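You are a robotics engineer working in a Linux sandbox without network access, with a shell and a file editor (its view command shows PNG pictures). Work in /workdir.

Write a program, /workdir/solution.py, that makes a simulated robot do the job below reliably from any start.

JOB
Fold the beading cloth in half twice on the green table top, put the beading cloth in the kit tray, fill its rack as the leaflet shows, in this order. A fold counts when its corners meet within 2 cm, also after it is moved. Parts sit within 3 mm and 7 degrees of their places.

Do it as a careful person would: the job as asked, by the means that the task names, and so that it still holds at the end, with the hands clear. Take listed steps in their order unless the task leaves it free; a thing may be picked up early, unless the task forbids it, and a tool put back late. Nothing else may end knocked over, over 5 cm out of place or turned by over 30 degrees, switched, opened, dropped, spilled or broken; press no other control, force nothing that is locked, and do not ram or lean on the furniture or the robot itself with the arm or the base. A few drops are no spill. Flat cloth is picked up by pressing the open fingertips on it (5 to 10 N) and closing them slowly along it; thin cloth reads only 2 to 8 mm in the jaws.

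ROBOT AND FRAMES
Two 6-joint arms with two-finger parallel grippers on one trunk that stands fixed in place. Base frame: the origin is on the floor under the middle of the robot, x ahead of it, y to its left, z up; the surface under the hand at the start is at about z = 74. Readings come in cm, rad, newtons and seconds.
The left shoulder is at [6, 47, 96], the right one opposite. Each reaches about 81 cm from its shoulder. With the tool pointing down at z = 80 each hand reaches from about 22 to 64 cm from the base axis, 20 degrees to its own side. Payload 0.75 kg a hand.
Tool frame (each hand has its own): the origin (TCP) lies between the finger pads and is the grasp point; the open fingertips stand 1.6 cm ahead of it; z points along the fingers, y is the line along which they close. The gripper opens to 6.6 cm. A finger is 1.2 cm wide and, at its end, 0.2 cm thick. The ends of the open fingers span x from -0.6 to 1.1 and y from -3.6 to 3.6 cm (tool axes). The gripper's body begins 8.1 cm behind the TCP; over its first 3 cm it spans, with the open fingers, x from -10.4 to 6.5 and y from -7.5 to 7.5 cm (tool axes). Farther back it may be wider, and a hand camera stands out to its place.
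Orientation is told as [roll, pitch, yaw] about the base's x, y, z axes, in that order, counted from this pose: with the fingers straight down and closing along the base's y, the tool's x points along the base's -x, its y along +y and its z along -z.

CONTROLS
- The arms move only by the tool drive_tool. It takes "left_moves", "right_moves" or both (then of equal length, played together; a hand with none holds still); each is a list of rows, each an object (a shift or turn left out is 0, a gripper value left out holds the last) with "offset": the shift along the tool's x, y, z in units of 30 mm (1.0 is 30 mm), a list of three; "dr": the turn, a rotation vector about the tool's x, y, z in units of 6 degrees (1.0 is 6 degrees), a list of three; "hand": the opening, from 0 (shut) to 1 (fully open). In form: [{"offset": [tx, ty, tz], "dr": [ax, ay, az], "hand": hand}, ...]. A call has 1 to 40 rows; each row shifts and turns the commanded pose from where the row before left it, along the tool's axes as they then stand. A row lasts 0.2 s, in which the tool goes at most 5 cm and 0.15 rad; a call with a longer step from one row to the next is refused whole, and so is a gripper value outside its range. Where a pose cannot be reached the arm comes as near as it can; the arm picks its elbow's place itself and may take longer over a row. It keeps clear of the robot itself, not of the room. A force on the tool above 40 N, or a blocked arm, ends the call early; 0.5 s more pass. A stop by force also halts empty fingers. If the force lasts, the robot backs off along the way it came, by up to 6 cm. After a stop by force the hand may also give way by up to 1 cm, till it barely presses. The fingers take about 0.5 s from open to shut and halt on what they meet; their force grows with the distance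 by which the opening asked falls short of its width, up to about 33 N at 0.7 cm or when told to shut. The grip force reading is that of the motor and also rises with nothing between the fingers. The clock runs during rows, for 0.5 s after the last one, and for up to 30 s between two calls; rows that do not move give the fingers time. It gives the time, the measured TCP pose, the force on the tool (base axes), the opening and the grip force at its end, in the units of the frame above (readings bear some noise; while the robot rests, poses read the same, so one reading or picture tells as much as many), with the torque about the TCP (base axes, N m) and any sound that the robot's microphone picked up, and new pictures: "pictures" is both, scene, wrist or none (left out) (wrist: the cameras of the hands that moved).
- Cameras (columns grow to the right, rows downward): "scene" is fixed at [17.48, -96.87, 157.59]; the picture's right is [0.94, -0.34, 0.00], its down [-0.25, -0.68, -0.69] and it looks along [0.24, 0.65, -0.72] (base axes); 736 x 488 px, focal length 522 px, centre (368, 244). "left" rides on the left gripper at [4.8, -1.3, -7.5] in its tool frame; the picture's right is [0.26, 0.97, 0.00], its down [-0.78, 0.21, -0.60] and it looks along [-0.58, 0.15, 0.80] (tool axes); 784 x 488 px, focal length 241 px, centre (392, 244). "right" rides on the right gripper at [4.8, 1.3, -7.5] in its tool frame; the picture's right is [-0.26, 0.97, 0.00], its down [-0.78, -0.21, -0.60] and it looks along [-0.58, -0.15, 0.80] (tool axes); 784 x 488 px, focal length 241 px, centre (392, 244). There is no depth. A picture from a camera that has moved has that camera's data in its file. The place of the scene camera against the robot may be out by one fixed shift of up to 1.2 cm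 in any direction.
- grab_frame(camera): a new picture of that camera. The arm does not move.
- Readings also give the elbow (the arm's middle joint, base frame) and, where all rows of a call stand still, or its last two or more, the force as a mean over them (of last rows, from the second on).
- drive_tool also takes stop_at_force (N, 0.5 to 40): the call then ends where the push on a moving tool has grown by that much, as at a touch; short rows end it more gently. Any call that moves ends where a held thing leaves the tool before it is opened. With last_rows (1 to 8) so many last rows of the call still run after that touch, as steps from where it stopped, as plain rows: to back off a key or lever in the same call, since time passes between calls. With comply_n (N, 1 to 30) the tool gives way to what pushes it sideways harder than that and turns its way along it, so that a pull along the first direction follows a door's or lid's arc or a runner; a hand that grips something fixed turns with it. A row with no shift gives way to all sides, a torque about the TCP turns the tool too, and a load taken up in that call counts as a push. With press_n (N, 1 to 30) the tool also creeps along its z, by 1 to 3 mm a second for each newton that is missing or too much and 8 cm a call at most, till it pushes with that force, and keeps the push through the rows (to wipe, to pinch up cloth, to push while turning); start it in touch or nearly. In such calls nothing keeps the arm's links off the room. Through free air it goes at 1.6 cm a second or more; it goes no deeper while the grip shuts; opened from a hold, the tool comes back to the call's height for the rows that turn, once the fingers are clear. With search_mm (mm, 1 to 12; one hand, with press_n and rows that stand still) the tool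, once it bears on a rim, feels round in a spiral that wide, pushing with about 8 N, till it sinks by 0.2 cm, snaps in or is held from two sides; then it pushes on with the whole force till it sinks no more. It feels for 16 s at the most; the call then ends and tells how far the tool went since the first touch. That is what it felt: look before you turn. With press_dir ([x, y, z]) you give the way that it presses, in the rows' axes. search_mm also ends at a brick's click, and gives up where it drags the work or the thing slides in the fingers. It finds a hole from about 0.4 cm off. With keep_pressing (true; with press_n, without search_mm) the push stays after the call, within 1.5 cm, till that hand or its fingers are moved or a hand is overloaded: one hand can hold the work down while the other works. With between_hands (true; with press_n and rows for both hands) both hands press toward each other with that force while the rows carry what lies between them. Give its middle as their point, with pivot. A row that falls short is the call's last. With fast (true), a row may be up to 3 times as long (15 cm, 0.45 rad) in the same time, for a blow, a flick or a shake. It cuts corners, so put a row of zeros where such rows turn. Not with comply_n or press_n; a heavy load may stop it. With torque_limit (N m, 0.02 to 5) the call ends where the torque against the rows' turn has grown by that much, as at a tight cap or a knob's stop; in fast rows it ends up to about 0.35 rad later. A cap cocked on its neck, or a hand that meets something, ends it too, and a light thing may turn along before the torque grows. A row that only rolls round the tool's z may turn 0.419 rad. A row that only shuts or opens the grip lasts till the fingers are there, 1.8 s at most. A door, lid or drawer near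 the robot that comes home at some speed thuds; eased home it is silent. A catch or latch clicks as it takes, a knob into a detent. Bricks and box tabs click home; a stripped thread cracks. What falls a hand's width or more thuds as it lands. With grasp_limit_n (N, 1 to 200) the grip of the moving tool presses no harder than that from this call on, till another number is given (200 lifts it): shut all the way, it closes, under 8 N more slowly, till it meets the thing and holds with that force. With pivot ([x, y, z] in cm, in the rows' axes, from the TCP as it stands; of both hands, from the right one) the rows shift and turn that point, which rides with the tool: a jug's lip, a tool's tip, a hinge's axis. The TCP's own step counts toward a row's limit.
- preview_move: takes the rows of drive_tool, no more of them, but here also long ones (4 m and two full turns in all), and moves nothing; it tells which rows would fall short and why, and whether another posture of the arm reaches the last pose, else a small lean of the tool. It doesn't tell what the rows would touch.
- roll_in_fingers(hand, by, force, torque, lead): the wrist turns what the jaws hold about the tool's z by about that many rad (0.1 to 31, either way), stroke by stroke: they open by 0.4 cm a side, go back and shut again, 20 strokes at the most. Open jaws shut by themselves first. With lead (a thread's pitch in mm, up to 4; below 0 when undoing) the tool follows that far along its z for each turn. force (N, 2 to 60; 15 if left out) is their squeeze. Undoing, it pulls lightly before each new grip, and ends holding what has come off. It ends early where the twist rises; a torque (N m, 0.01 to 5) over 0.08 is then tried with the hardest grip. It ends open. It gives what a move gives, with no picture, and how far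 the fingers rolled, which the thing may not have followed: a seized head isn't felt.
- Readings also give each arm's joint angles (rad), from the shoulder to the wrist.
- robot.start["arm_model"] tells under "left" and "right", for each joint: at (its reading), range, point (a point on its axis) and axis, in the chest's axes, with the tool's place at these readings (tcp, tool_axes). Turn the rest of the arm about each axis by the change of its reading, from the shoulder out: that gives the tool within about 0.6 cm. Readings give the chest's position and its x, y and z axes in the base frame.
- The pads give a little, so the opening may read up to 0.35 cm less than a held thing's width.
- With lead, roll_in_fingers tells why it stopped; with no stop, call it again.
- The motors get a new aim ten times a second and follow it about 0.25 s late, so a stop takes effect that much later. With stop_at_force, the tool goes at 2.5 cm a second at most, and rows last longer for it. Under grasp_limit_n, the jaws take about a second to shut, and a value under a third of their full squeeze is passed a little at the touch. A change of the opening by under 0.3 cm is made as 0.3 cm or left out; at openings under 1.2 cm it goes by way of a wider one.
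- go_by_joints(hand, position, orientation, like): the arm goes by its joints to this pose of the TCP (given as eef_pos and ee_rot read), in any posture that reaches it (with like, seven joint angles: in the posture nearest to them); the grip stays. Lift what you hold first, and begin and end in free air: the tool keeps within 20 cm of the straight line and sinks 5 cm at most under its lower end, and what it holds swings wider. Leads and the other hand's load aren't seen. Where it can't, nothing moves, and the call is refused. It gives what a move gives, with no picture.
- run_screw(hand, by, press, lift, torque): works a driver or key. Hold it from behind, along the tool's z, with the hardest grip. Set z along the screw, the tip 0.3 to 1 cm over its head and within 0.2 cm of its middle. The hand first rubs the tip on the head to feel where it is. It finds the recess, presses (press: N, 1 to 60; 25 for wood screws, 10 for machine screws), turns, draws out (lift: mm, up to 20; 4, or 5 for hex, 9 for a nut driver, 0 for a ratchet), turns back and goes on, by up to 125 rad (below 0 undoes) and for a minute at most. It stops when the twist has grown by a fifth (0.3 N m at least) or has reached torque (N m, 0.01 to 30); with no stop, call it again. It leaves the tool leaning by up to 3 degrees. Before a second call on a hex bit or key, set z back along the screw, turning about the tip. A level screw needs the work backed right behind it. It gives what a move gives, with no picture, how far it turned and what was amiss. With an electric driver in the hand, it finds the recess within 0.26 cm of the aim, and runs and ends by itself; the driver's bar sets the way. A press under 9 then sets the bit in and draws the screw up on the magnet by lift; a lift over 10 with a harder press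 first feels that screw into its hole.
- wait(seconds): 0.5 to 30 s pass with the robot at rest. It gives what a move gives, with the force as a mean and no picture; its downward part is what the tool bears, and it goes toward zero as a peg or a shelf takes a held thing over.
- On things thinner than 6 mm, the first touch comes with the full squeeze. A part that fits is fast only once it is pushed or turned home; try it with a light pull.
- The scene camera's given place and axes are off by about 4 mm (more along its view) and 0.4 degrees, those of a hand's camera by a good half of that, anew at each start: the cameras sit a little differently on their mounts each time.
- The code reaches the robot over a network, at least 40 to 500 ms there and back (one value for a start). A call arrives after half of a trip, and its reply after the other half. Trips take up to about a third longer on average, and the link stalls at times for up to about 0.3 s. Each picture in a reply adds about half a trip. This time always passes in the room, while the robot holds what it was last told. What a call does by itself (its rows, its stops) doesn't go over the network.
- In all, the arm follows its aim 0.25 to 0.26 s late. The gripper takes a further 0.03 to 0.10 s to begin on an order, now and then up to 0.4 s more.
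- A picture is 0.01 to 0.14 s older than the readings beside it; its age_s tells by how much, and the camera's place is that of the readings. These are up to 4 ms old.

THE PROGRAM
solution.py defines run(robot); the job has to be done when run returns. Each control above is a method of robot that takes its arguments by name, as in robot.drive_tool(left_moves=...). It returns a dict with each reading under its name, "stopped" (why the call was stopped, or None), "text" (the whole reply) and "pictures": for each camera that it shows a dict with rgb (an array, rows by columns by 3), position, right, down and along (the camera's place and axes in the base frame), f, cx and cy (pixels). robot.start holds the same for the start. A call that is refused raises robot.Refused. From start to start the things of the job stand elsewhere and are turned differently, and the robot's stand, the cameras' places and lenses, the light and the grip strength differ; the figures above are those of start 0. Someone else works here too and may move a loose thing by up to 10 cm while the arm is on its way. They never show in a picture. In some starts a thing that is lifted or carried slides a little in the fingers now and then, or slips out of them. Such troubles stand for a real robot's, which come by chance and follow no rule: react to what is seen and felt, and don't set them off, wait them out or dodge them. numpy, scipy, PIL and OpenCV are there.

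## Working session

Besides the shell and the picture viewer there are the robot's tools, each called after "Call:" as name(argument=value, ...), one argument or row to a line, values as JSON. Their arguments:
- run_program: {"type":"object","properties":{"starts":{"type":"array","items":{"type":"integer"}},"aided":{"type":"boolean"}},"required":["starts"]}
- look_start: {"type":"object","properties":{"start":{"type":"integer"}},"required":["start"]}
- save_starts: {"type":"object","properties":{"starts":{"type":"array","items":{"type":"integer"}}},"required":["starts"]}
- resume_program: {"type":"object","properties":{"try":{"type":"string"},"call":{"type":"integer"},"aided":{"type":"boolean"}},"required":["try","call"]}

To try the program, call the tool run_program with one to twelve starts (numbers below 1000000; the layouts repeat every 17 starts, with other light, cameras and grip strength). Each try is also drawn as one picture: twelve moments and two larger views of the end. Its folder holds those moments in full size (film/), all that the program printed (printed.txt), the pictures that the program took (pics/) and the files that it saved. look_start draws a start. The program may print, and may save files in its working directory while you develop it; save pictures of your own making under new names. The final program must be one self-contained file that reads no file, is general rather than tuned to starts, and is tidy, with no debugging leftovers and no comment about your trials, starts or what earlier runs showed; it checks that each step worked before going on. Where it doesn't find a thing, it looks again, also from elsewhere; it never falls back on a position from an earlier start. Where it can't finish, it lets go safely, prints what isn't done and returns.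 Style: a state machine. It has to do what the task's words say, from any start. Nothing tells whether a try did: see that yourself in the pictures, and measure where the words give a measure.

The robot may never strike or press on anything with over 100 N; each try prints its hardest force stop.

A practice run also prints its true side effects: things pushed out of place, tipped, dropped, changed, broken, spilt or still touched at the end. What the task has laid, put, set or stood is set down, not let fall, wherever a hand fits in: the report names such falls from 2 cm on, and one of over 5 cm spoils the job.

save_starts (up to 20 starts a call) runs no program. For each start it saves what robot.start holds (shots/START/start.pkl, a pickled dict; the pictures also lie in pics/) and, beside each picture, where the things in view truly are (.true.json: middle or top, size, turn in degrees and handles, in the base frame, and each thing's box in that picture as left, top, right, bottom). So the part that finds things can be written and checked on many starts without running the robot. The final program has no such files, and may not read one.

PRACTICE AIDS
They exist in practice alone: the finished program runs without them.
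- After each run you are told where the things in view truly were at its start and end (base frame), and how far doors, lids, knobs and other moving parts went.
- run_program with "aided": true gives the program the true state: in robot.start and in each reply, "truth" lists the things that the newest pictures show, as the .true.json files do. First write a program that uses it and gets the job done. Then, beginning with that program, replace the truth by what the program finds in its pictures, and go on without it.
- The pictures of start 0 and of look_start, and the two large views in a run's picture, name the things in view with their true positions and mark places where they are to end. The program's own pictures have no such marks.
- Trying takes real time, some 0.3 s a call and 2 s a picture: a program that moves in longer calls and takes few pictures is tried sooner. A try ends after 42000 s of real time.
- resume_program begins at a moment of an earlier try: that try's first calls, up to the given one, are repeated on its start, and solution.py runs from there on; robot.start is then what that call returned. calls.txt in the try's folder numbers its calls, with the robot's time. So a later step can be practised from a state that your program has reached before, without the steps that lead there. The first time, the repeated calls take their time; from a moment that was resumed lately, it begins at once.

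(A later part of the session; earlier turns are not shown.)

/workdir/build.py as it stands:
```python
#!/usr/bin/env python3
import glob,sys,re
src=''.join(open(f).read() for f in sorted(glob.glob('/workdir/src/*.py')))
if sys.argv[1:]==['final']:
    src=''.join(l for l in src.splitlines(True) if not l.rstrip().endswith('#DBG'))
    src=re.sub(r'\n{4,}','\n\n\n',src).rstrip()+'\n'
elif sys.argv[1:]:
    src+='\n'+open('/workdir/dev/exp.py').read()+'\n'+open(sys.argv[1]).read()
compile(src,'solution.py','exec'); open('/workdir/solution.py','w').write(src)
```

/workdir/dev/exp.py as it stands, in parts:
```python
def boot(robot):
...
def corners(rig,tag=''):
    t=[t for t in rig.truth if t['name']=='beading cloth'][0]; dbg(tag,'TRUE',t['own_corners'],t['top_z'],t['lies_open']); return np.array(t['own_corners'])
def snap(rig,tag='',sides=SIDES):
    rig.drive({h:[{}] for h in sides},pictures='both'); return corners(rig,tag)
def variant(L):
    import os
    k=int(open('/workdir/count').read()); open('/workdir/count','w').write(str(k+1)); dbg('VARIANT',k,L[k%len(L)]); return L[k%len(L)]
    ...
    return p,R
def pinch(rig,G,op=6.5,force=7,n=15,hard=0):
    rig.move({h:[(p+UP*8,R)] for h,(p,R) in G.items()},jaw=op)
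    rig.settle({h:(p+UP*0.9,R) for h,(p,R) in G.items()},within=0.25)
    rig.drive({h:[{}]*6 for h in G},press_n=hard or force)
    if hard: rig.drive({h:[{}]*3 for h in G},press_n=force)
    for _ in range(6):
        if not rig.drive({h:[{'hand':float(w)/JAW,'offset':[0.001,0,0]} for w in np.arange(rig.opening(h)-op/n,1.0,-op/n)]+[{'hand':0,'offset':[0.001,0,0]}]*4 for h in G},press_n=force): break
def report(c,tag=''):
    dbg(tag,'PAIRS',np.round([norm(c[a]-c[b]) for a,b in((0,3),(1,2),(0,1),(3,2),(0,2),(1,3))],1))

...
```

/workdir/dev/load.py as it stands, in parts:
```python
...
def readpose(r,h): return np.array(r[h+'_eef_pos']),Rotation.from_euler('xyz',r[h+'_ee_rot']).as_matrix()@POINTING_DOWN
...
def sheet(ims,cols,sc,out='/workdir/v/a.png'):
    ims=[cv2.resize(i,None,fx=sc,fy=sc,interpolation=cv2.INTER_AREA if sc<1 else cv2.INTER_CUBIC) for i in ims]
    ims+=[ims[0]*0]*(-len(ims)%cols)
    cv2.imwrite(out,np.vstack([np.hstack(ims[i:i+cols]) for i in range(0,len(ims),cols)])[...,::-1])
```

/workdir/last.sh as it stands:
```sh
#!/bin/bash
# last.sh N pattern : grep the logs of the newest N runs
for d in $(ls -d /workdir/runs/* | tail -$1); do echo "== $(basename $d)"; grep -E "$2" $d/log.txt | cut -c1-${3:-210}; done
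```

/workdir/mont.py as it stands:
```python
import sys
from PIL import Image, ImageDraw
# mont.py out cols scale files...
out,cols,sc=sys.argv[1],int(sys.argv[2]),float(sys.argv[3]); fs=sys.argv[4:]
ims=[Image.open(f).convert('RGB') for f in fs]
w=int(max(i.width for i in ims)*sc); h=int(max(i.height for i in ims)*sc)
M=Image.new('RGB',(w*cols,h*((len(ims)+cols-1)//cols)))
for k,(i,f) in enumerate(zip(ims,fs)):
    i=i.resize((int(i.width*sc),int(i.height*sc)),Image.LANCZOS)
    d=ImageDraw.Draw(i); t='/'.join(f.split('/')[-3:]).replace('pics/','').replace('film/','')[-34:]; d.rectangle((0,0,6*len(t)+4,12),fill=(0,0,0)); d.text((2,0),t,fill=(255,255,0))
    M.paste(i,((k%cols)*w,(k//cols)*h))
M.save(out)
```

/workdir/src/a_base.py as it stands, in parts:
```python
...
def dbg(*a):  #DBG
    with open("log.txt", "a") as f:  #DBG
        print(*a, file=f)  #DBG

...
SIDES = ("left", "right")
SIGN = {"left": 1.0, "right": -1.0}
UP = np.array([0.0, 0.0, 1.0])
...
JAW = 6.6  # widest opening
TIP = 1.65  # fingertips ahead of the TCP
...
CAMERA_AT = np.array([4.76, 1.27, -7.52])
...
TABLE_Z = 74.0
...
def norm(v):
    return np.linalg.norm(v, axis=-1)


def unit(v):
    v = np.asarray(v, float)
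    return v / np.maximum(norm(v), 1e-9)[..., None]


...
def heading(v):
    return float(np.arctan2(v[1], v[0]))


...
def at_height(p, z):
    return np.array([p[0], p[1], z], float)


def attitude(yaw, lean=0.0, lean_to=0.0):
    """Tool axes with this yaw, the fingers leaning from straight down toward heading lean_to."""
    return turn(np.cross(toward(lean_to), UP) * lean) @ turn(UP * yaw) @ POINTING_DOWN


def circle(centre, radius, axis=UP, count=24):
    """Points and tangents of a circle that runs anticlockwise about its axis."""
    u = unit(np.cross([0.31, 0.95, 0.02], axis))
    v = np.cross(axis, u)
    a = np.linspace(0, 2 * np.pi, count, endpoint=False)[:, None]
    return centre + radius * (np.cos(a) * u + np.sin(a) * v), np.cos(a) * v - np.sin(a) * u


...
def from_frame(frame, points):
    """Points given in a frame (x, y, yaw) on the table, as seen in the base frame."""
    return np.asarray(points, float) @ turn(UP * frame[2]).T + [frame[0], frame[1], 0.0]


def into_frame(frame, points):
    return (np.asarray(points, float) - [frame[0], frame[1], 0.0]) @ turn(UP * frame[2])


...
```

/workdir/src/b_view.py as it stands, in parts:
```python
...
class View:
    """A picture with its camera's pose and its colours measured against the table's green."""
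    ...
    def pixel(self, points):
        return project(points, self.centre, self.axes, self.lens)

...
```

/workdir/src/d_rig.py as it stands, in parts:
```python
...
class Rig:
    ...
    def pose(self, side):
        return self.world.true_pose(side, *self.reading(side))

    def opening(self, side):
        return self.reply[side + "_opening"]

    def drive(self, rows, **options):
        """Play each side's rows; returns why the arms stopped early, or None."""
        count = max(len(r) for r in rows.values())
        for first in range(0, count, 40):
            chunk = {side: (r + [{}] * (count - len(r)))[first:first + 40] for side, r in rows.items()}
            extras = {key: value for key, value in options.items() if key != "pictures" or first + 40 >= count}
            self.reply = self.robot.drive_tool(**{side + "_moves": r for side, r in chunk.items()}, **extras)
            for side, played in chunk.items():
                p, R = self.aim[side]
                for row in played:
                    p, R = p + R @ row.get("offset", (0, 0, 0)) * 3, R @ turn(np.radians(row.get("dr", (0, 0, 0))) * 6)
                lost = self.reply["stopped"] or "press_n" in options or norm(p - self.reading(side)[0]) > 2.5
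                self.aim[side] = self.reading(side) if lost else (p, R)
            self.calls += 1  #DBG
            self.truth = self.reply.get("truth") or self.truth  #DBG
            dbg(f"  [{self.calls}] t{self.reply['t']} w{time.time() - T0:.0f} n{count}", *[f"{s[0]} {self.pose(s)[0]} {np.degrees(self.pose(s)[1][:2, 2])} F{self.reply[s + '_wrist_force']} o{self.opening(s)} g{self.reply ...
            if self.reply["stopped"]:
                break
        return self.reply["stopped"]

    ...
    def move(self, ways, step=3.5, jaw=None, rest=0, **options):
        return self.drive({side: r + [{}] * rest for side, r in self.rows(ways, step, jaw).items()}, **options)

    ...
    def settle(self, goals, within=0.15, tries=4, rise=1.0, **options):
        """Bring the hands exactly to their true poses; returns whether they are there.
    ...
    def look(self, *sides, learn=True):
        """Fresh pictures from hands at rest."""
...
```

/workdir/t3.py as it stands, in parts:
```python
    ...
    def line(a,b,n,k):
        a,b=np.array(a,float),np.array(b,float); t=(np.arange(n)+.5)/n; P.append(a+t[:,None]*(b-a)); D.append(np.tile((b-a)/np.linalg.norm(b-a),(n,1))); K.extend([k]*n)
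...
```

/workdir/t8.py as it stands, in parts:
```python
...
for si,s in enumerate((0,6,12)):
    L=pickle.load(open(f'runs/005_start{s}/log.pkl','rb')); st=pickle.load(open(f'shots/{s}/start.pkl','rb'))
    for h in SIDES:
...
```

```bash
cd /workdir; ./last.sh 1 '.' 190 | grep -v settle; d=$(ls -d runs/* | tail -1); python3 mont.py v/a.png 3 0.7 $(ls $d/pics/*right.png | tail -6;  ls $d/pics/*left.png | tail -2; ls $d/pics/*scene.png | tail -1); tail -1 $d/calls.txt
```

```text
== 010_start0
  [1] t47.0 w434 n1 l [31.82 10.12 87.83] [-1.4  2.1] F[-0.5, -0.2, -3.5] o6.58 g0.1 r [ 34.35 -18.08  88.01] [-1.46 -1.92] F[-0.7, 0.9, -4.6] o6.59 g0.0 pictures 
 TRUE [[42.2, 13.4, 74.2], [43.1, -18.9, 74.1], [43.3, -20.7, 74.1], [45.2, 11.2, 74.1]] 76.6 0.53
  [2] t49.0 w439 n4 l [42.9   8.52 82.85] [ 0.59 -1.04] F[-7.4, 8.7, 1.2] o0.0 g26.1 r [ 41.02 -17.97  82.6 ] [0.79 0.75] F[-6.8, -4.8, 1.6] o0.0 g25.3 
  [3] t50.9 w444 n6 l [43.45  8.27 78.51] [ 1.18 -1.5 ] F[1.2, -0.2, 3.5] o0.0 g25.4 r [ 41.48 -17.39  78.23] [1.48 1.37] F[1.4, 2.7, 2.6] o0.0 g25.4 
  [4] t52.6 w448 n5 l [42.57  8.69 76.96] [-0.06 -0.04] F[-0.6, 0.9, 2.3] o0.0 g25.5 r [ 40.9  -18.17  77.01] [-0.05  0.02] F[1.2, 2.4, 2.3] o0.0 g25.4 
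  [5] t54.3 w458 n5 l [42.55  8.71 75.88] [-0.09 -0.01] F[-1.1, 2.4, 4.5] o0.0 g26.1 r [ 40.85 -18.24  76.04] [-0.08 -0.13] F[0.2, 0.8, 2.7] o0.0 g25.4 press_n 
  [6] t55.2 w470 n1 r [ 40.84 -18.26  76.02] [-0.08 -0.14] F[1.1, 1.3, 2.9] o0.0 g25.4 pictures 
pressed TRUE [[42.2, 13.4, 74.1], [43.1, -18.9, 74.1], [43.3, -20.7, 74.1], [45.2, 11.2, 74.1]] 76.6 0.53
  [7] t57.9 w505 n9 l [40.28 10.57 75.88] [ 0.98 -0.75] F[7.3, -7.8, 6.3] o0.0 g25.8 r [ 40.94 -16.95  75.89] [-0.16 -0.13] F[-6.5, -5.9, 5.2] o0.0 g26.1 press_n 
  [8] t59.4 w520 n4 l [39.34 11.43 80.79] [-2.04  2.26] F[-0.3, 0.4, -4.1] o0.0 g26.7 r [ 40.28 -17.17  81.23] [-1.55 -1.1 ] F[-0.6, -0.6, -4.1] o0.0 g25.7 
  [9] t60.3 w523 n1 l [39.35 11.42 80.85] [-2.04  2.43] F[-0.7, -0.1, -4.4] o0.0 g25.6 r [ 40.26 -17.16  81.34] [-1.55 -1.1 ] F[-0.1, -0.5, -4.5] o0.0 g25.8 pictures 
nudged TRUE [[39.4, 15.1, 74.6], [42.8, -16.7, 74.1], [43.1, -18.5, 74.1], [42.3, 13.5, 74.1]] 76.7 0.54
 PAIRS [ 3.3  1.8 32.  32.  33.8 30.2]
  [10] t62.5 w527 n6 l [34.72 24.84 91.1 ] [-3.55  3.42] F[4.9, -4.9, -0.9] o0.0 g26.0 
  [11] t65.4 w533 n11 r [33.77 -2.49 83.27] [-0.52 -0.62] F[-6.7, -10.8, 0.6] o6.47 g0.1 
  [12] t67.5 w542 n7 r [33.68 -1.72 76.87] [ 0.19 -0.09] F[1.2, 2.3, 2.4] o6.47 g0.0 
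  [13] t69.1 w555 n5 r [33.99 -2.17 76.59] [ 0.04 -0.27] F[1.0, 2.6, 1.5] o6.47 g0.0 
  [14] t70.8 w566 n5 r [33.75 -2.44 76.26] [-0.2  -0.39] F[3.2, 6.4, -0.8] o6.47 g0.1 
  [15] t72.5 w577 n5 r [33.93 -2.26 76.71] [-0.18 -0.1 ] F[1.2, 3.7, -0.6] o6.47 g0.1 
  [16] t74.4 w591 n6 r [34.2  -1.87 75.95] [0.51 1.  ] F[-5.9, -7.9, 18.6] o6.51 g1.1 press_n 
  [17] t75.7 w602 n3 r [34.21 -1.89 75.96] [0.51 0.94] F[-1.3, -0.6, 9.8] o6.47 g0.0 press_n 
  [18] t84.6 w699 n16 r [34.59 -2.11 75.91] [0.35 0.95] F[-2.6, -4.3, 9.2] o0.31 g4.4 press_n 
  [19] t85.5 w709 n1 r [34.6  -2.11 75.91] [0.35 0.95] F[-1.7, -4.0, 9.7] o0.31 g4.5 pictures 
pinched TRUE [[39.5, 16.0, 74.6], [42.4, -14.5, 74.1], [42.5, -16.2, 74.1], [42.0, 13.7, 74.1]] 76.8 0.49
  [20] t88.8 w733 n12 r [33.78  0.38 90.46] [-0.8  -0.91] F[-5.4, -12.2, -1.9] o0.2 g32.7 
  [21] t89.7 w740 n1 l [34.57 25.09 91.27] [-3.61  3.53] F[1.3, -3.0, -0.8] o0.0 g25.9 r [33.77  0.39 90.46] [-0.8  -0.91] F[-5.5, -11.5, -2.1] o0.2 g33.2 pictures 
hang TRUE [[36.1, 15.2, 74.5], [32.4, -11.9, 74.1], [39.3, -3.3, 74.3], [42.9, 1.4, 74.3]] 90.1 0.28
  [22] t94.8 w784 n21 r [ 34.22 -14.21  76.47] [-0.63 -0.77] F[4.8, 7.9, -3.1] o0.2 g33.6 
  [23] t95.7 w791 n1 r [ 34.21 -14.22  76.48] [-0.63 -0.77] F[4.7, 6.5, -2.5] o0.2 g33.7 pictures 
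laid TRUE [[33.0, 9.3, 74.5], [32.0, -15.5, 74.1], [39.9, -7.4, 74.2], [43.5, -2.0, 74.4]] 77.5 0.32
  [24] t97.4 w803 n2 r [ 34.22 -14.42  76.36] [-0.61 -0.77] F[3.8, 7.4, -3.5] o6.58 g0.1 
  [25] t98.9 w809 n4 r [ 34.44 -12.87  87.54] [-1.48 -1.5 ] F[0.4, -1.7, -3.4] o6.58 g0.1 
  [26] t99.8 w812 n1 l [34.57 25.14 91.29] [-3.61  3.53] F[1.9, -1.7, -0.5] o0.0 g25.4 r [ 34.43 -12.86  87.61] [-1.49 -1.5 ] F[-0.5, -1.2, -4.6] o6.58 g0.0 pictures 
up TRUE [[33.2, 10.3, 74.5], [32.1, -14.6, 74.1], [39.8, -6.5, 74.2], [43.4, -0.9, 74.2]] 77.8 0.33
 PAIRS [15.2 11.2 24.9  6.7 18.1 17.8]
43 99.8 s drive_tool
```

View /workdir/v/a.png

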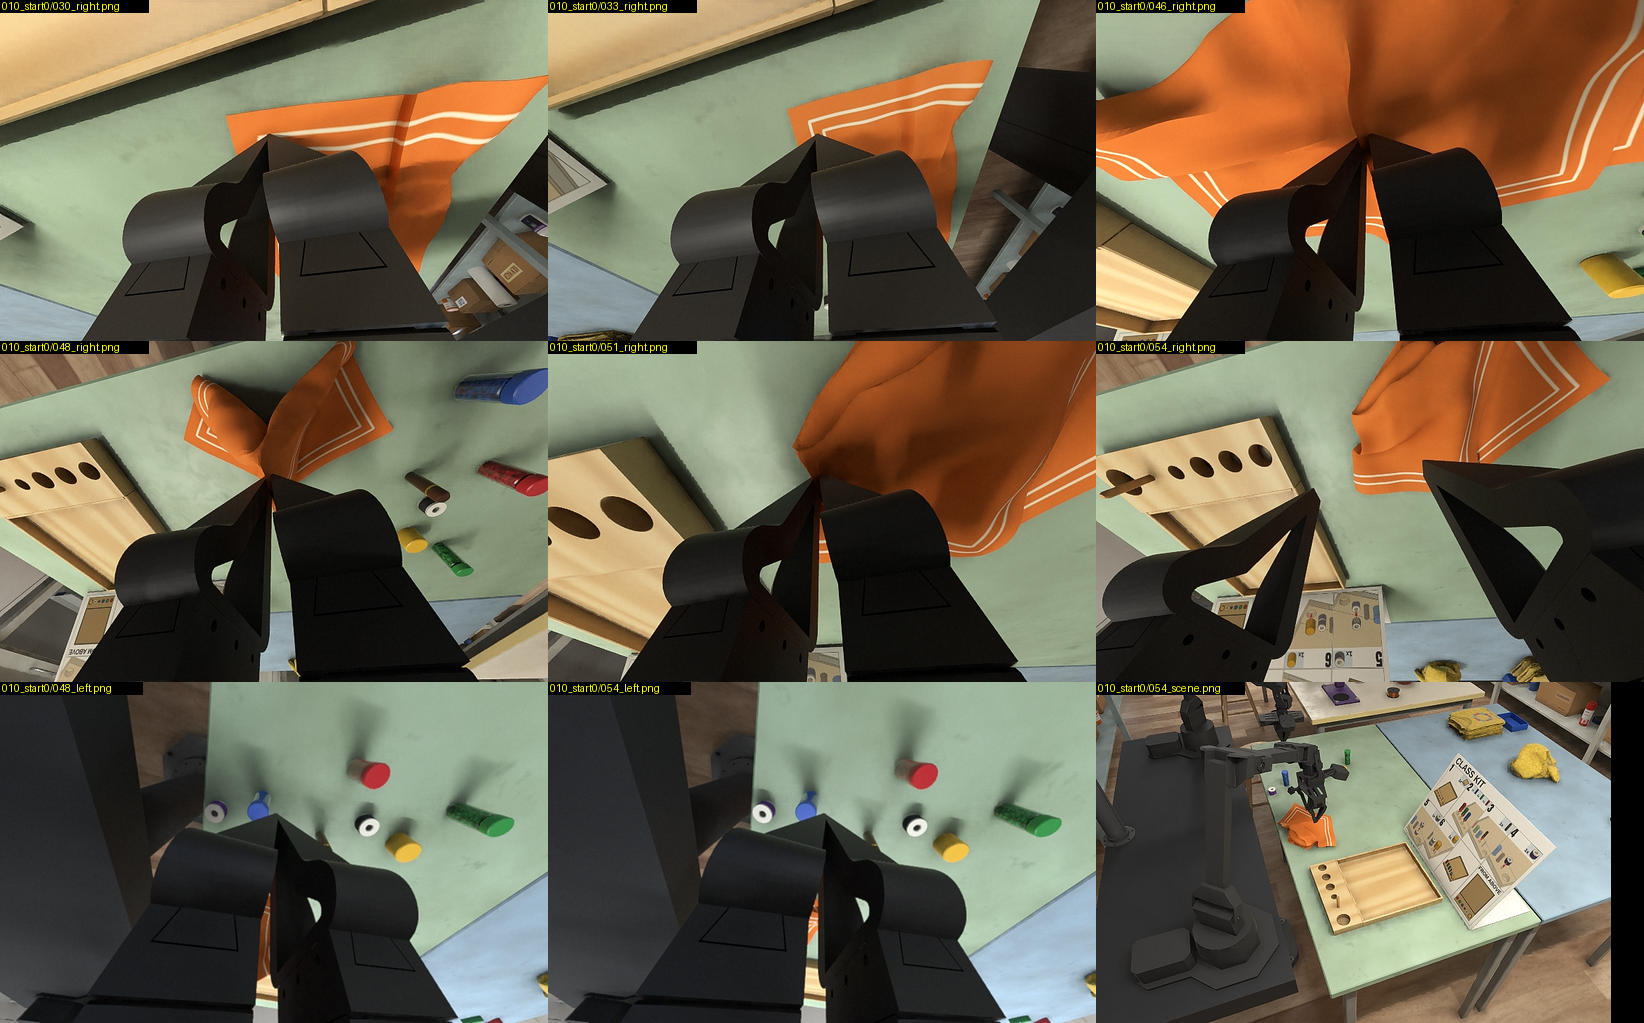

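```bash
cd /workdir
python3 - <<'E'
import cv2,numpy as np
L=[('009_start0/pics/013_right',(250,60,560,260)),('009_start0/pics/015_right',(300,90,455,190)),('009_start0/pics/018_right',(270,130,487,270)),('008_start0/pics/013_right',(280,110,466,230)),('008_start0/pics/020_right',(230,90,540,290)),('007_start0/pics/016_right',(300,40,610,240))]
ims=[cv2.resize(cv2.imread(f'runs/{f}.png')[b[1]:b[3],b[0]:b[2]],(620,400),interpolation=cv2.INTER_CUBIC) for f,b in L]
cv2.imwrite('v/a.png',np.vstack([np.hstack(ims[:3]),np.hstack(ims[3:])]))
E
```

```text
(no output)
```

View /workdir/v/a.png

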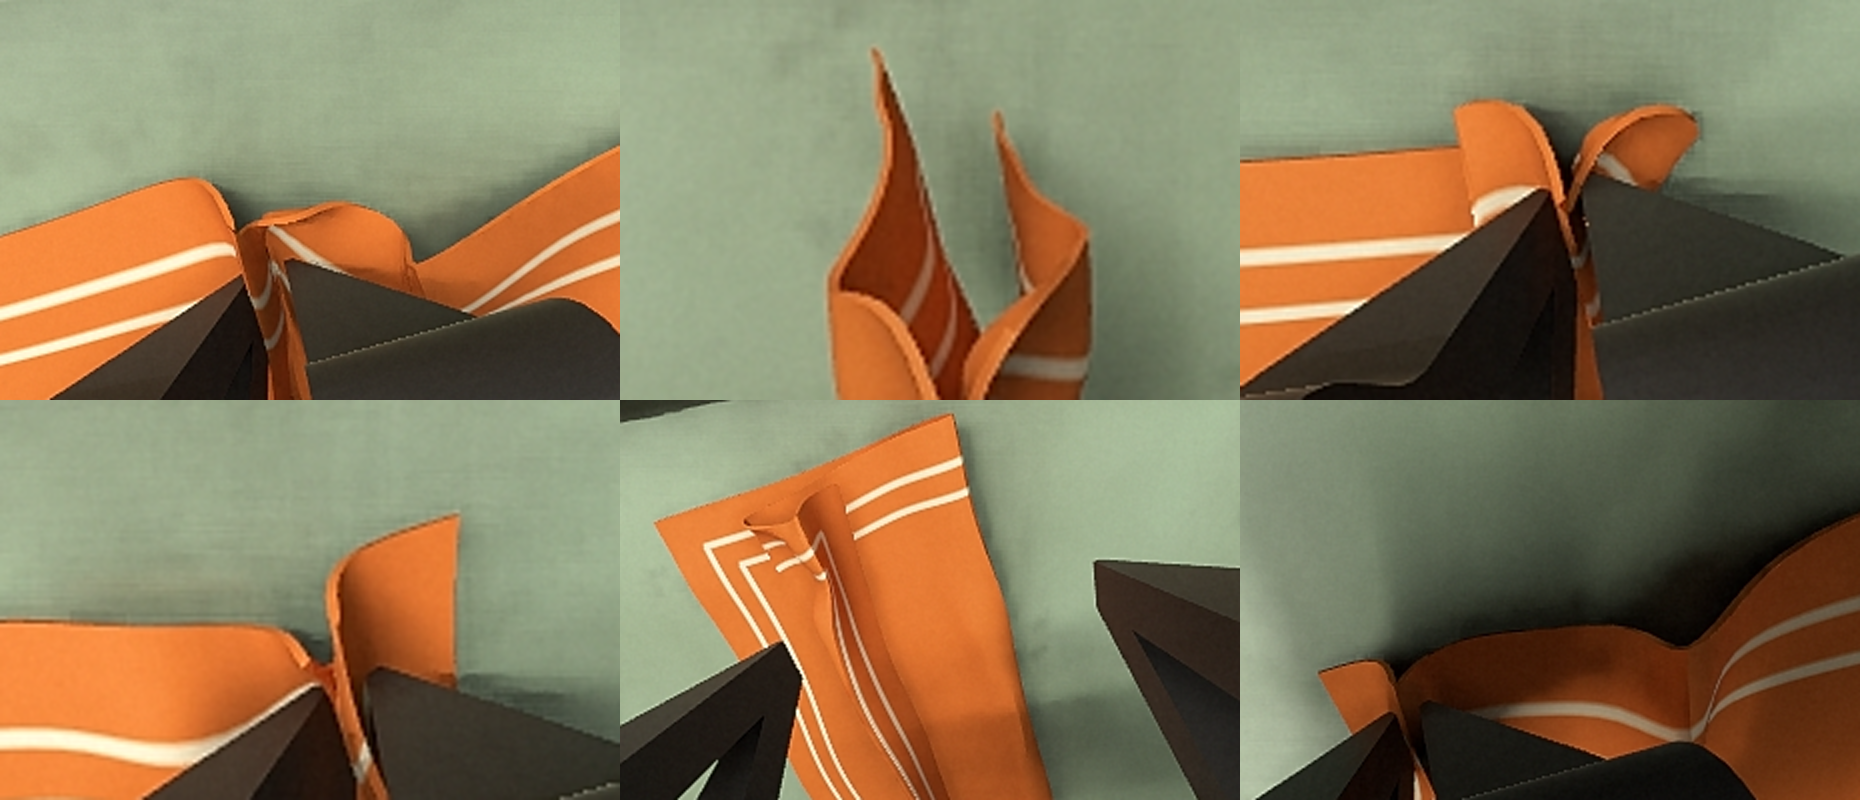

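```bash
cd /workdir && cat > e5.py <<'E'
def run(robot):
    rig=boot(robot)
    P={'left':np.array([52,42,TABLE_Z+TIP]),'right':np.array([44,-55,TABLE_Z+TIP])}
    R0={h:attitude(-SIGN[h]*np.pi/2) for h in SIDES}
    rig.move({h:[(P[h]+UP*16,R0[h])] for h in SIDES}); rig.look(*SIDES)
    rig.move({h:[(P[h]+UP*6,R0[h])] for h in SIDES},rest=2); rig.look(*SIDES)
    def tilt(): return [f"{np.degrees(rig.pose(h)[1][0,2]):.2f} z{rig.pose(h)[0][2]:.2f} x{rig.pose(h)[0][0]:.2f} T{rig.reply[h+'_torque'][1]} F{rig.reply[h+'_wrist_force'][2]}" for h in SIDES]
    for name,opt in (('p7',dict(press_n=7)),('p7c1',dict(press_n=7,comply_n=1)),('p12c1',dict(press_n=12,comply_n=1)),('p12c5',dict(press_n=12,comply_n=5)),('p12',dict(press_n=12))):
        for a in (-2,-0.7,0.7,2):
            rig.settle({h:(P[h]+UP*0.9,attitude(-SIGN[h]*np.pi/2,np.radians(a),0)) for h in SIDES},tries=2); t0=tilt()
            rig.drive({h:[{}]*6 for h in SIDES},press_n=opt['press_n']); t1=tilt()
            rig.drive({h:[{}]*8 for h in SIDES},**opt)
            dbg('RES',name,a,[t[:5] for t in t0],[t[:5] for t in t1],tilt())
    # sweep
    rig.settle({h:(P[h]+UP*0.9,attitude(-SIGN[h]*np.pi/2,np.radians(-2.5),0)) for h in SIDES},tries=2)
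    rig.drive({h:[{}]*6 for h in SIDES},press_n=9)
    for sg in (1,-1):
      for i in range(12):
        rig.drive({h:[{'dr':(R0[h].T@np.array([0,-sg*0.4/6,0])).tolist()},{}] for h in SIDES},press_n=9,pivot=[0,0,TIP]); dbg('SW',sg,i,tilt())
    rig.move({h:[(P[h]+UP*6,R0[h])] for h in SIDES})
E
./build.py e5.py
```

```text
(no output)
```

Call:
run_program(
  starts=[0],
  aided=true,
)

```text
start 0: the program ran to its end; ended at 201 s after 116 calls; force stops 0; side effects: none; picture: runs/011_start0/film.png
truly, at the start (base frame, cm): beading cloth middle [44.0, -3.5, 74.1], its own corners [[25.8, 11.6, 74.1], [28.9, -20.6, 74.1], [61.1, -18.0, 74.1], [58.0, 14.2, 74.1]], 100% lying open; green table top top [54.5, -2.0, 74.0], turned -90.0 degrees; kit tray top [50.0, -35.5, 74.5], turned -90.0 degrees; sample tube middle [43.9, 29.5, 77.2], turned -24.0 degrees; sample tube middle [60.3, 28.6, 77.2], turned 61.0 degrees; sample tube middle [33.1, 22.4, 77.2], turned 148.0 degrees; needle case middle [43.4, 19.3, 77.2], turned -96.0 degrees; thread bobbin middle [27.0, 18.9, 75.1], turned 99.0 degrees; thread bobbin middle [48.9, 23.3, 75.1], turned 152.0 degrees; beeswax cake middle [55.8, 21.7, 75.7], turned -166.0 degrees; kit tray middle [46.0, -35.5, 77.5], turned -90.0 degrees
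truly, at the end (base frame, cm): beading cloth middle [44.0, -3.5, 74.1], its own corners [[25.8, 11.6, 74.1], [28.9, -20.6, 74.1], [61.1, -18.0, 74.1], [58.0, 14.2, 74.1]], 100% lying open; green table top top [54.5, -2.0, 74.0], turned -90.0 degrees; kit tray top [50.0, -35.5, 74.5], turned -90.0 degrees; sample tube middle [43.9, 29.5, 77.2], turned -24.0 degrees; sample tube middle [60.3, 28.6, 77.2], turned 61.0 degrees; sample tube middle [33.1, 22.4, 77.2], turned 148.0 degrees; needle case middle [43.4, 19.3, 77.2], turned -96.0 degrees; thread bobbin middle [27.0, 18.9, 75.1], turned 99.0 degrees; thread bobbin middle [48.9, 23.3, 75.1], turned 152.0 degrees; beeswax cake middle [55.8, 21.7, 75.7], turned -166.0 degrees; kit tray middle [46.0, -35.5, 77.5], turned -90.0 degrees; leaflet middle [74.0, -37.3, 87.3], turned -91.0 degrees
```

```bash
cd /workdir; ./last.sh 1 'RES|SW' 190 | tr -d "'[]"; d=$(ls -d runs/* | tail -1); tail -1 $d/log.txt; grep settle $d/log.txt | sed 's/array//g' | cut -c12- | head -12
```

```text
== 011_start0
RES p7 -2 -2.06, -2.03 -1.89, -1.69 -1.94 z75.63 x52.16 T-0.2 F10.4, -1.81 z75.75 x43.93 T-0.18 F10.8
RES p7 -0.7 -0.75, -0.44 -0.46, -0.12 -0.57 z75.56 x51.98 T-0.1 F8.9, -0.23 z75.67 x44.06 T-0.1 F10.1
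RES p7 0.7 0.74 , 0.66  0.91 , 0.77  0.85 z75.57 x52.09 T0.48 F8.9, 0.78 z75.75 x43.97 T0.44 F12.2
RES p7 2 1.65 , 2.30  1.83 , 2.07  1.71 z75.61 x52.07 T0.53 F10.0, 1.95 z75.81 x43.85 T0.35 F9.7
RES p7c1 -2 -1.78, -1.70 -1.44, -1.42 -0.97 z75.54 x52.33 T-0.14 F9.7, -0.84 z75.68 x44.13 T-0.25 F11.5
RES p7c1 -0.7 -0.46, -0.34 -0.06, -0.13 -0.06 z75.49 x52.40 T-0.12 F9.8, -0.45 z75.67 x44.03 T-0.41 F10.5
RES p7c1 0.7 0.34 , 0.60  0.74 , 0.70  0.23 z75.50 x52.01 T0.3 F10.6, -0.22 z75.66 x43.97 T0.5 F11.3
RES p7c1 2 2.11 , 2.22  2.34 , 2.32  1.72 z75.63 x52.06 T0.2 F9.5, 1.60 z75.79 x44.06 T0.23 F10.5
RES p12c1 -2 -2.30, -2.21 -1.44, -1.70 -1.25 z75.55 x52.17 T-0.2 F15.0, -0.85 z75.66 x43.99 T-0.28 F14.3
RES p12c1 -0.7 -0.62, -0.75 -0.45, -0.35 -0.05 z75.48 x52.06 T-0.17 F14.3, -0.33 z75.66 x44.04 T-0.23 F13.3
RES p12c1 0.7 0.51 , 0.49  0.75 , 0.77  0.06 z75.48 x52.01 T-0.21 F15.3, -0.10 z75.67 x44.16 T0.41 F14.5
RES p12c1 2 2.10 , 2.08  2.34 , 2.24  1.43 z75.60 x51.99 T0.36 F13.1, 1.00 z75.74 x44.03 T0.29 F12.4
RES p12c5 -2 -2.16, -2.02 -1.53, -1.62 -1.53 z75.56 x52.20 T-0.18 F15.2, -1.28 z75.73 x44.06 T-0.27 F15.7
RES p12c5 -0.7 -0.74, -0.74 -0.16, -0.46 -0.27 z75.49 x52.17 T-0.32 F13.7, -0.35 z75.63 x44.00 T-0.31 F15.1
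RES p12c5 0.7 0.62 , 0.64  1.02 , 0.86  0.97 z75.55 x52.12 T0.45 F15.4, 0.75 z75.73 x44.02 T0.35 F14.3
RES p12c5 2 1.93 , 1.78  2.05 , 1.93  1.94 z75.62 x52.06 T0.6 F15.2, 1.83 z75.77 x43.84 T0.71 F14.9
RES p12 -2 -2.45, -1.53 -1.65, -1.14 -1.65 z75.58 x52.12 T-0.37 F14.9, -1.25 z75.70 x44.36 T-0.45 F15.1
RES p12 -0.7 -0.34, -0.71 -0.45, -0.10 -0.56 z75.52 x51.79 T-0.22 F13.4, -0.21 z75.64 x44.16 T0.58 F14.6
RES p12 0.7 0.87 , 0.73  1.16 , 0.83  1.04 z75.56 x52.14 T0.65 F14.7, 0.83 z75.71 x44.04 T0.72 F14.0
RES p12 2 1.93 , 1.97  2.05 , 2.09  2.05 z75.62 x52.00 T0.65 F14.5, 1.97 z75.78 x44.02 T0.59 F14.1
SW 1 0 -2.04 z75.59 x52.01 T-0.24 F14.1, -2.72 z75.80 x43.93 T-0.23 F11.3
SW 1 1 -1.93 z75.60 x52.00 T-0.28 F12.1, -2.44 z75.78 x43.92 T-0.2 F12.6
SW 1 2 -1.53 z75.56 x52.00 T-0.19 F14.6, -2.04 z75.75 x43.91 T-0.25 F13.3
SW 1 3 -1.13 z75.54 x51.98 T-0.18 F14.2, -1.52 z75.73 x43.91 T-0.22 F11.5
SW 1 4 -0.85 z75.53 x51.98 T-0.17 F15.4, -1.13 z75.70 x43.90 T-0.23 F12.5
SW 1 5 -0.62 z75.51 x51.98 T-0.15 F15.5, -0.73 z75.68 x43.88 T-0.2 F12.0
SW 1 6 0.35 z75.51 x51.96 T0.51 F12.2, -0.10 z75.69 x43.88 T0.51 F12.3
SW 1 7 0.64 z75.52 x51.95 T0.81 F14.4, 0.19 z75.70 x43.88 T0.72 F13.3
SW 1 8 0.92 z75.53 x51.95 T0.83 F14.1, 0.60 z75.73 x43.86 T0.76 F12.9
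SW 1 9 1.15 z75.55 x51.94 T0.83 F13.2, 1.00 z75.74 x43.85 T0.71 F12.9
SW 1 10 1.43 z75.57 x51.93 T0.85 F13.8, 1.27 z75.76 x43.85 T0.76 F12.7
SW 1 11 1.55 z75.57 x51.94 T0.98 F15.7, 1.54 z75.78 x43.84 T0.77 F13.8
SW -1 0 1.78 z75.59 x51.93 T0.89 F14.2, 1.66 z75.79 x43.83 T0.5 F10.3
SW -1 1 1.60 z75.60 x51.91 T0.31 F9.6, 1.56 z75.80 x43.82 T0.18 F9.5
SW -1 2 1.32 z75.58 x51.90 T0.16 F8.2, 1.50 z75.79 x43.82 T0.28 F11.3
SW -1 3 0.86 z75.56 x51.91 T0.15 F8.0, 0.87 z75.76 x43.82 T0.23 F11.9
SW -1 4 0.63 z75.55 x51.91 T0.08 F8.0, 0.30 z75.72 x43.84 T0.23 F11.0
SW -1 5 0.24 z75.50 x51.92 T-0.01 F5.4, 0.18 z75.72 x43.85 T0.37 F13.5
SW -1 6 -0.05 z75.49 x51.93 T-0.31 F6.2, -0.21 z75.67 x43.88 T-0.35 F9.0
SW -1 7 -0.56 z75.53 x51.95 T-0.26 F4.9, -0.83 z75.68 x43.93 T-0.51 F14.0
SW -1 8 -0.79 z75.58 x51.99 T-0.36 F8.0, -1.41 z75.73 x43.94 T-0.33 F10.7
SW -1 9 -1.14 z75.58 x52.03 T-0.52 F15.2, -1.41 z75.73 x43.94 T-0.37 F10.9
SW -1 10 -1.25 z75.59 x52.03 T-0.43 F13.6, -1.69 z75.75 x43.94 T-0.45 F10.9
SW -1 11 -1.42 z75.63 x51.98 T-0.3 F3.3, -2.45 z75.81 x43.97 T-0.42 F12.1
  [116] t200.7 w513 n2 l [51.62 41.95 79.78] [-2.63  0.14] F[3.4, -0.5, -4.1] o6.59 g0.1 r [ 43.87 -55.09  80.39] [-1.38 -0.01] F[7.7, -0.6, -3.7] o6.59 g0.0 
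 {'l': (([-0.22,  0.08, -0.45]), ([0.76, 0.6 , 0.12])), 'r': (([-0.42, -0.79, -0.24]), ([-0.9 ,  0.49,  0.04]))}
 {'l': (([-0.13,  0.04, -0.  ]), ([-0.05, -0.06, -0.06])), 'r': (([0.07, 0.09, 0.05]), ([-0.14, -0.03, -0.1 ]))}
 {'l': (([ 0.11, -0.03,  0.66]), ([ 0.05, -0.68, -0.12])), 'r': (([0.15, 0.14, 0.26]), ([ 0.13, -0.37, -0.12]))}
 {'l': (([ 0.14, -0.02,  0.15]), ([ 0.08, -0.05, -0.11])), 'r': (([-0.03, -0.05, -0.06]), ([0.02, 0.26, 0.09]))}
 {'l': (([-0.07, -0.12,  0.57]), ([-0.06,  0.05,  0.02])), 'r': (([-0.01, -0.06,  0.43]), ([ 0.26, -0.12, -0.14]))}
 {'l': (([-0.07, -0.02, -0.15]), ([ 0.15,  0.04, -0.  ])), 'r': (([ 0.07, -0.1 ,  0.04]), ([-0.16, -0.04,  0.06]))}
 {'l': (([-0.02,  0.04,  0.57]), ([-0.02,  0.18,  0.22])), 'r': (([-0.05, -0.01,  0.35]), ([ 0.04, -0.43,  0.16]))}
 {'l': (([-0.02,  0.07,  0.  ]), ([ 0.04, -0.35,  0.03])), 'r': (([0.04, 0.01, 0.01]), ([0.19, 0.3 , 0.27]))}
 {'l': (([ 0.02, -0.1 ,  0.34]), ([-0.06,  0.17, -0.09])), 'r': (([0.09, 0.08, 0.44]), ([ 0.06, -0.11, -0.07]))}
 {'l': (([-0.28, -0.01,  0.05]), ([ 0.08,  0.22, -0.18])), 'r': (([-0.07, -0.01, -0.05]), ([ 0.04,  0.3 , -0.22]))}
 {'l': (([ 0.5 , -0.08,  0.78]), ([-0.09, -0.66,  0.02])), 'r': (([0.04, 0.07, 0.24]), ([ 0.13, -0.2 , -0.01]))}
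 {'l': (([-0.31, -0.03, -0.36]), ([0.31, 0.24, 0.1 ])), 'r': (([0.02, 0.02, 0.05]), ([ 0.27,  0.36, -0.01]))}
```

```bash
cd /workdir
ls runs/011_start0/film; python3 - <<'E'
import cv2,numpy as np,glob
L=[('shots/%d/pics/000_scene.png'%s) for s in range(17)]
import pickle
exec(open('/workdir/dev/load.py').read())
ims=[]
for s in range(17):
    d=pickle.load(open(f'shots/{s}/start.pkl','rb')); v=View(d['pictures']['scene'])
    for h in SIDES:
        p,R=readpose(d,h); dist=norm(p-v.centre); u=v.pixel(p-R[:,2]*8)
        if 60<u[0]<v.rgb.shape[1]-60 and 60<u[1]<v.rgb.shape[0]-60: ims.append((dist/v.lens[0],s,h,v,p,R,d))
ims.sort(key=lambda a:a[0]); out=[]
for k,s,h,v,p,R,d in ims[:8]:
    u=v.pixel(p-R[:,2]*9); r=int(17/k); sc=220/r
    M=np.array([[sc,0,220-u[0]*sc],[0,sc,220-u[1]*sc]]); im=cv2.warpAffine(d['pictures']['scene']['rgb'],M,(440,440),flags=cv2.INTER_CUBIC)
    im=(255*(im/255.)**0.55).astype(np.uint8)
    f=lambda q:tuple((M@np.r_[v.pixel(p+R@np.array(q,float)),1]).astype(int).tolist())
    B=[(-10.4,-7.5,-8.1),(6.5,-7.5,-8.1),(6.5,7.5,-8.1),(-10.4,7.5,-8.1)]
    cv2.polylines(im,[np.array([f(q) for q in B])],True,(255,0,0)); cv2.line(im,f((0,0,0)),f((5,0,0)),(255,0,0),2); cv2.line(im,f((0,0,0)),f((0,5,0)),(0,255,0),2); cv2.circle(im,f(CAMERA_AT*[1,-SIGN[h],1]),3,(255,255,0),-1); cv2.putText(im,f'{s}{h}',(5,20),0,0.6,(255,255,0)); out.append(im)
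sheet(out,4,1)
E
```

```text
00_0s.png
01_16s.png
02_28s.png
03_45s.png
04_62s.png
05_79s.png
06_91s.png
07_108s.png
08_130s.png
09_154s.png
10_173s.png
11_201s.png
```

View /workdir/v/a.png

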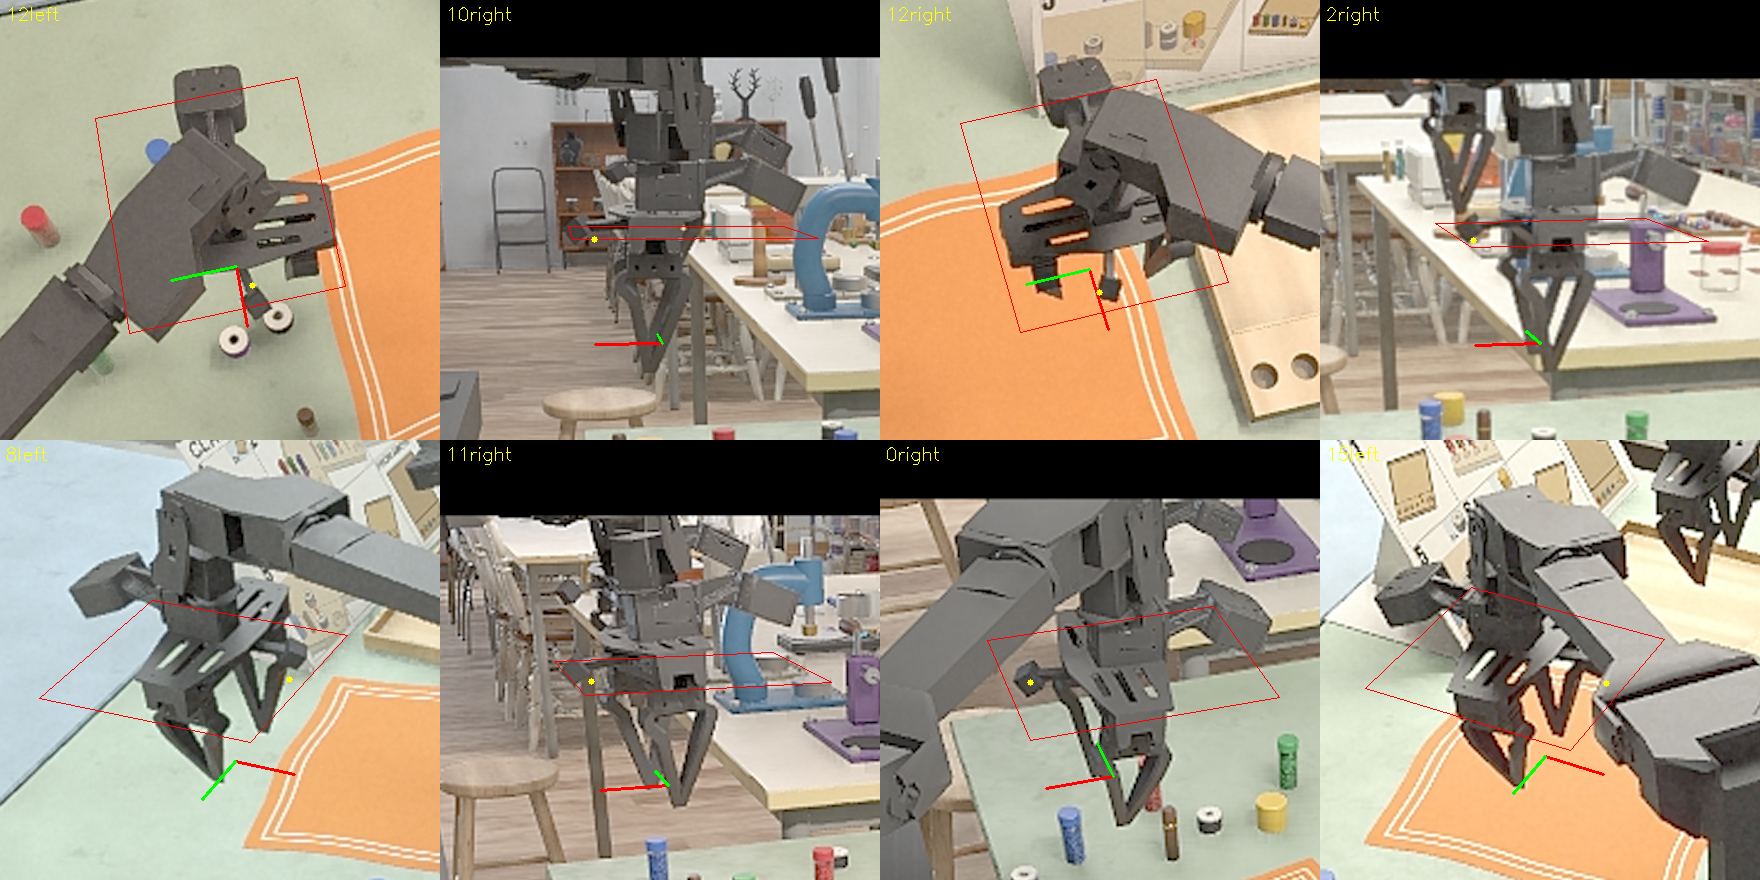

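```bash
cd /workdir
python3 - <<'E'
s=open('dev/exp.py').read()
i=s.index('def pinch'); j=s.index('def report')
s=s[:i]+'''def pinch(rig,G,op=6.5,force=9,n=14):
    rig.move({h:[(p+UP*6,R)] for h,(p,R) in G.items()},jaw=op)
    rig.settle({h:(p+UP*0.9,R) for h,(p,R) in G.items()},within=0.25,tries=3)
    for h in G:
        dn=(G[h][1].T@-UP).tolist()
        rig.drive({h:[{}]*5},press_n=force,press_dir=dn,keep_pressing=True)
    for h in G:
        dn=(G[h][1].T@-UP).tolist()
        rig.drive({h:[{}]*7},press_n=force+2,press_dir=dn,comply_n=1,keep_pressing=True)
    dn=np.mean([G[h][1].T@-UP for h in G],axis=0).tolist()
    for _ in range(6):
        if not rig.drive({h:[{'hand':float(w)/JAW,'dr':[0,0,0.1*(-1)**i]} for i,w in enumerate(np.r_[np.arange(rig.opening(h)-op/n,1.1,-op/n),0,0,0,0])] for h in G},press_n=force,comply_n=1,press_dir=dn): break
'''+s[j:]
s=s.replace("return np.array(t['own_corners'])","T=[t for t in rig.truth if t['name']=='green table top'][0]['top']; return from_frame(rig.world.tray,into_frame((T[0]-24.5,T[1]-33.5,0),t['own_corners']))")
open('dev/exp.py','w').write(s)
s=open('src/d_rig.py').read()
s=s.replace("{np.degrees(self.pose(s)[1][:2, 2])} F{self.reply[s + '_wrist_force']}","{np.degrees(self.pose(s)[1][2, 1]):.2f} F{self.reply[s + '_wrist_force'][2]} T{(self.pose(s)[1].T @ self.reply[s + '_torque'])[0]:.2f}")
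open('src/d_rig.py','w').write(s)
E
cat > e3.py <<'E'
def run(robot):
    V=variant([dict(op=6.5),dict(op=4.8)])
    rig=boot(robot); pickle.dump(rig.world.__dict__,open('world.pkl','wb')); c=corners(rig)
    ey=unit(c[0]+c[3]-c[1]-c[2]); ex=np.cross(ey,UP); yaw=heading(ex)
    M={'left':(c[0]+c[3])/2-ey*1.8,'right':(c[1]+c[2])/2+ey*1.8}
    Rr={h:attitude(yaw-SIGN[h]*np.pi/2) for h in SIDES}
    pinch(rig,{h:(at_height(M[h],TABLE_Z+0.2+TIP),Rr[h]) for h in SIDES},op=V['op'])
    snap(rig,'pinched')
    C=(M['left']+M['right'])/2; half=norm(M['left']-M['right'])/2
    def at(h,x,z,*w): return (np.array([x,C[1]+SIGN[h]*half,TABLE_Z+TIP+z]),attitude(-SIGN[h]*np.pi/2),*w)
    def path(L,**k): rig.move({h:[at(h,*a) for a in L] for h in SIDES},**k)
    rig.move({h:[(at_height(M[h],TABLE_Z+TIP+8),Rr[h])] for h in SIDES},step=2)
    path([(C[0]-3,16),(28,16)],step=2.5,rest=2); snap(rig,'hang')
    path([(29,14),(31.5,11.5),(35,7.5),(39,4),(42,2.2),(43.5,1.6)],step=1.5,rest=1); snap(rig,'laid')
    path([(45,1.6,1.5),(46.5,1.8,3),(47.5,3,4),(47.5,6,4),(42,15,6.6)],step=1); report(snap(rig,'up'))
E
echo 0 > count; ./build.py e3.py
```

```text
(no output)
```

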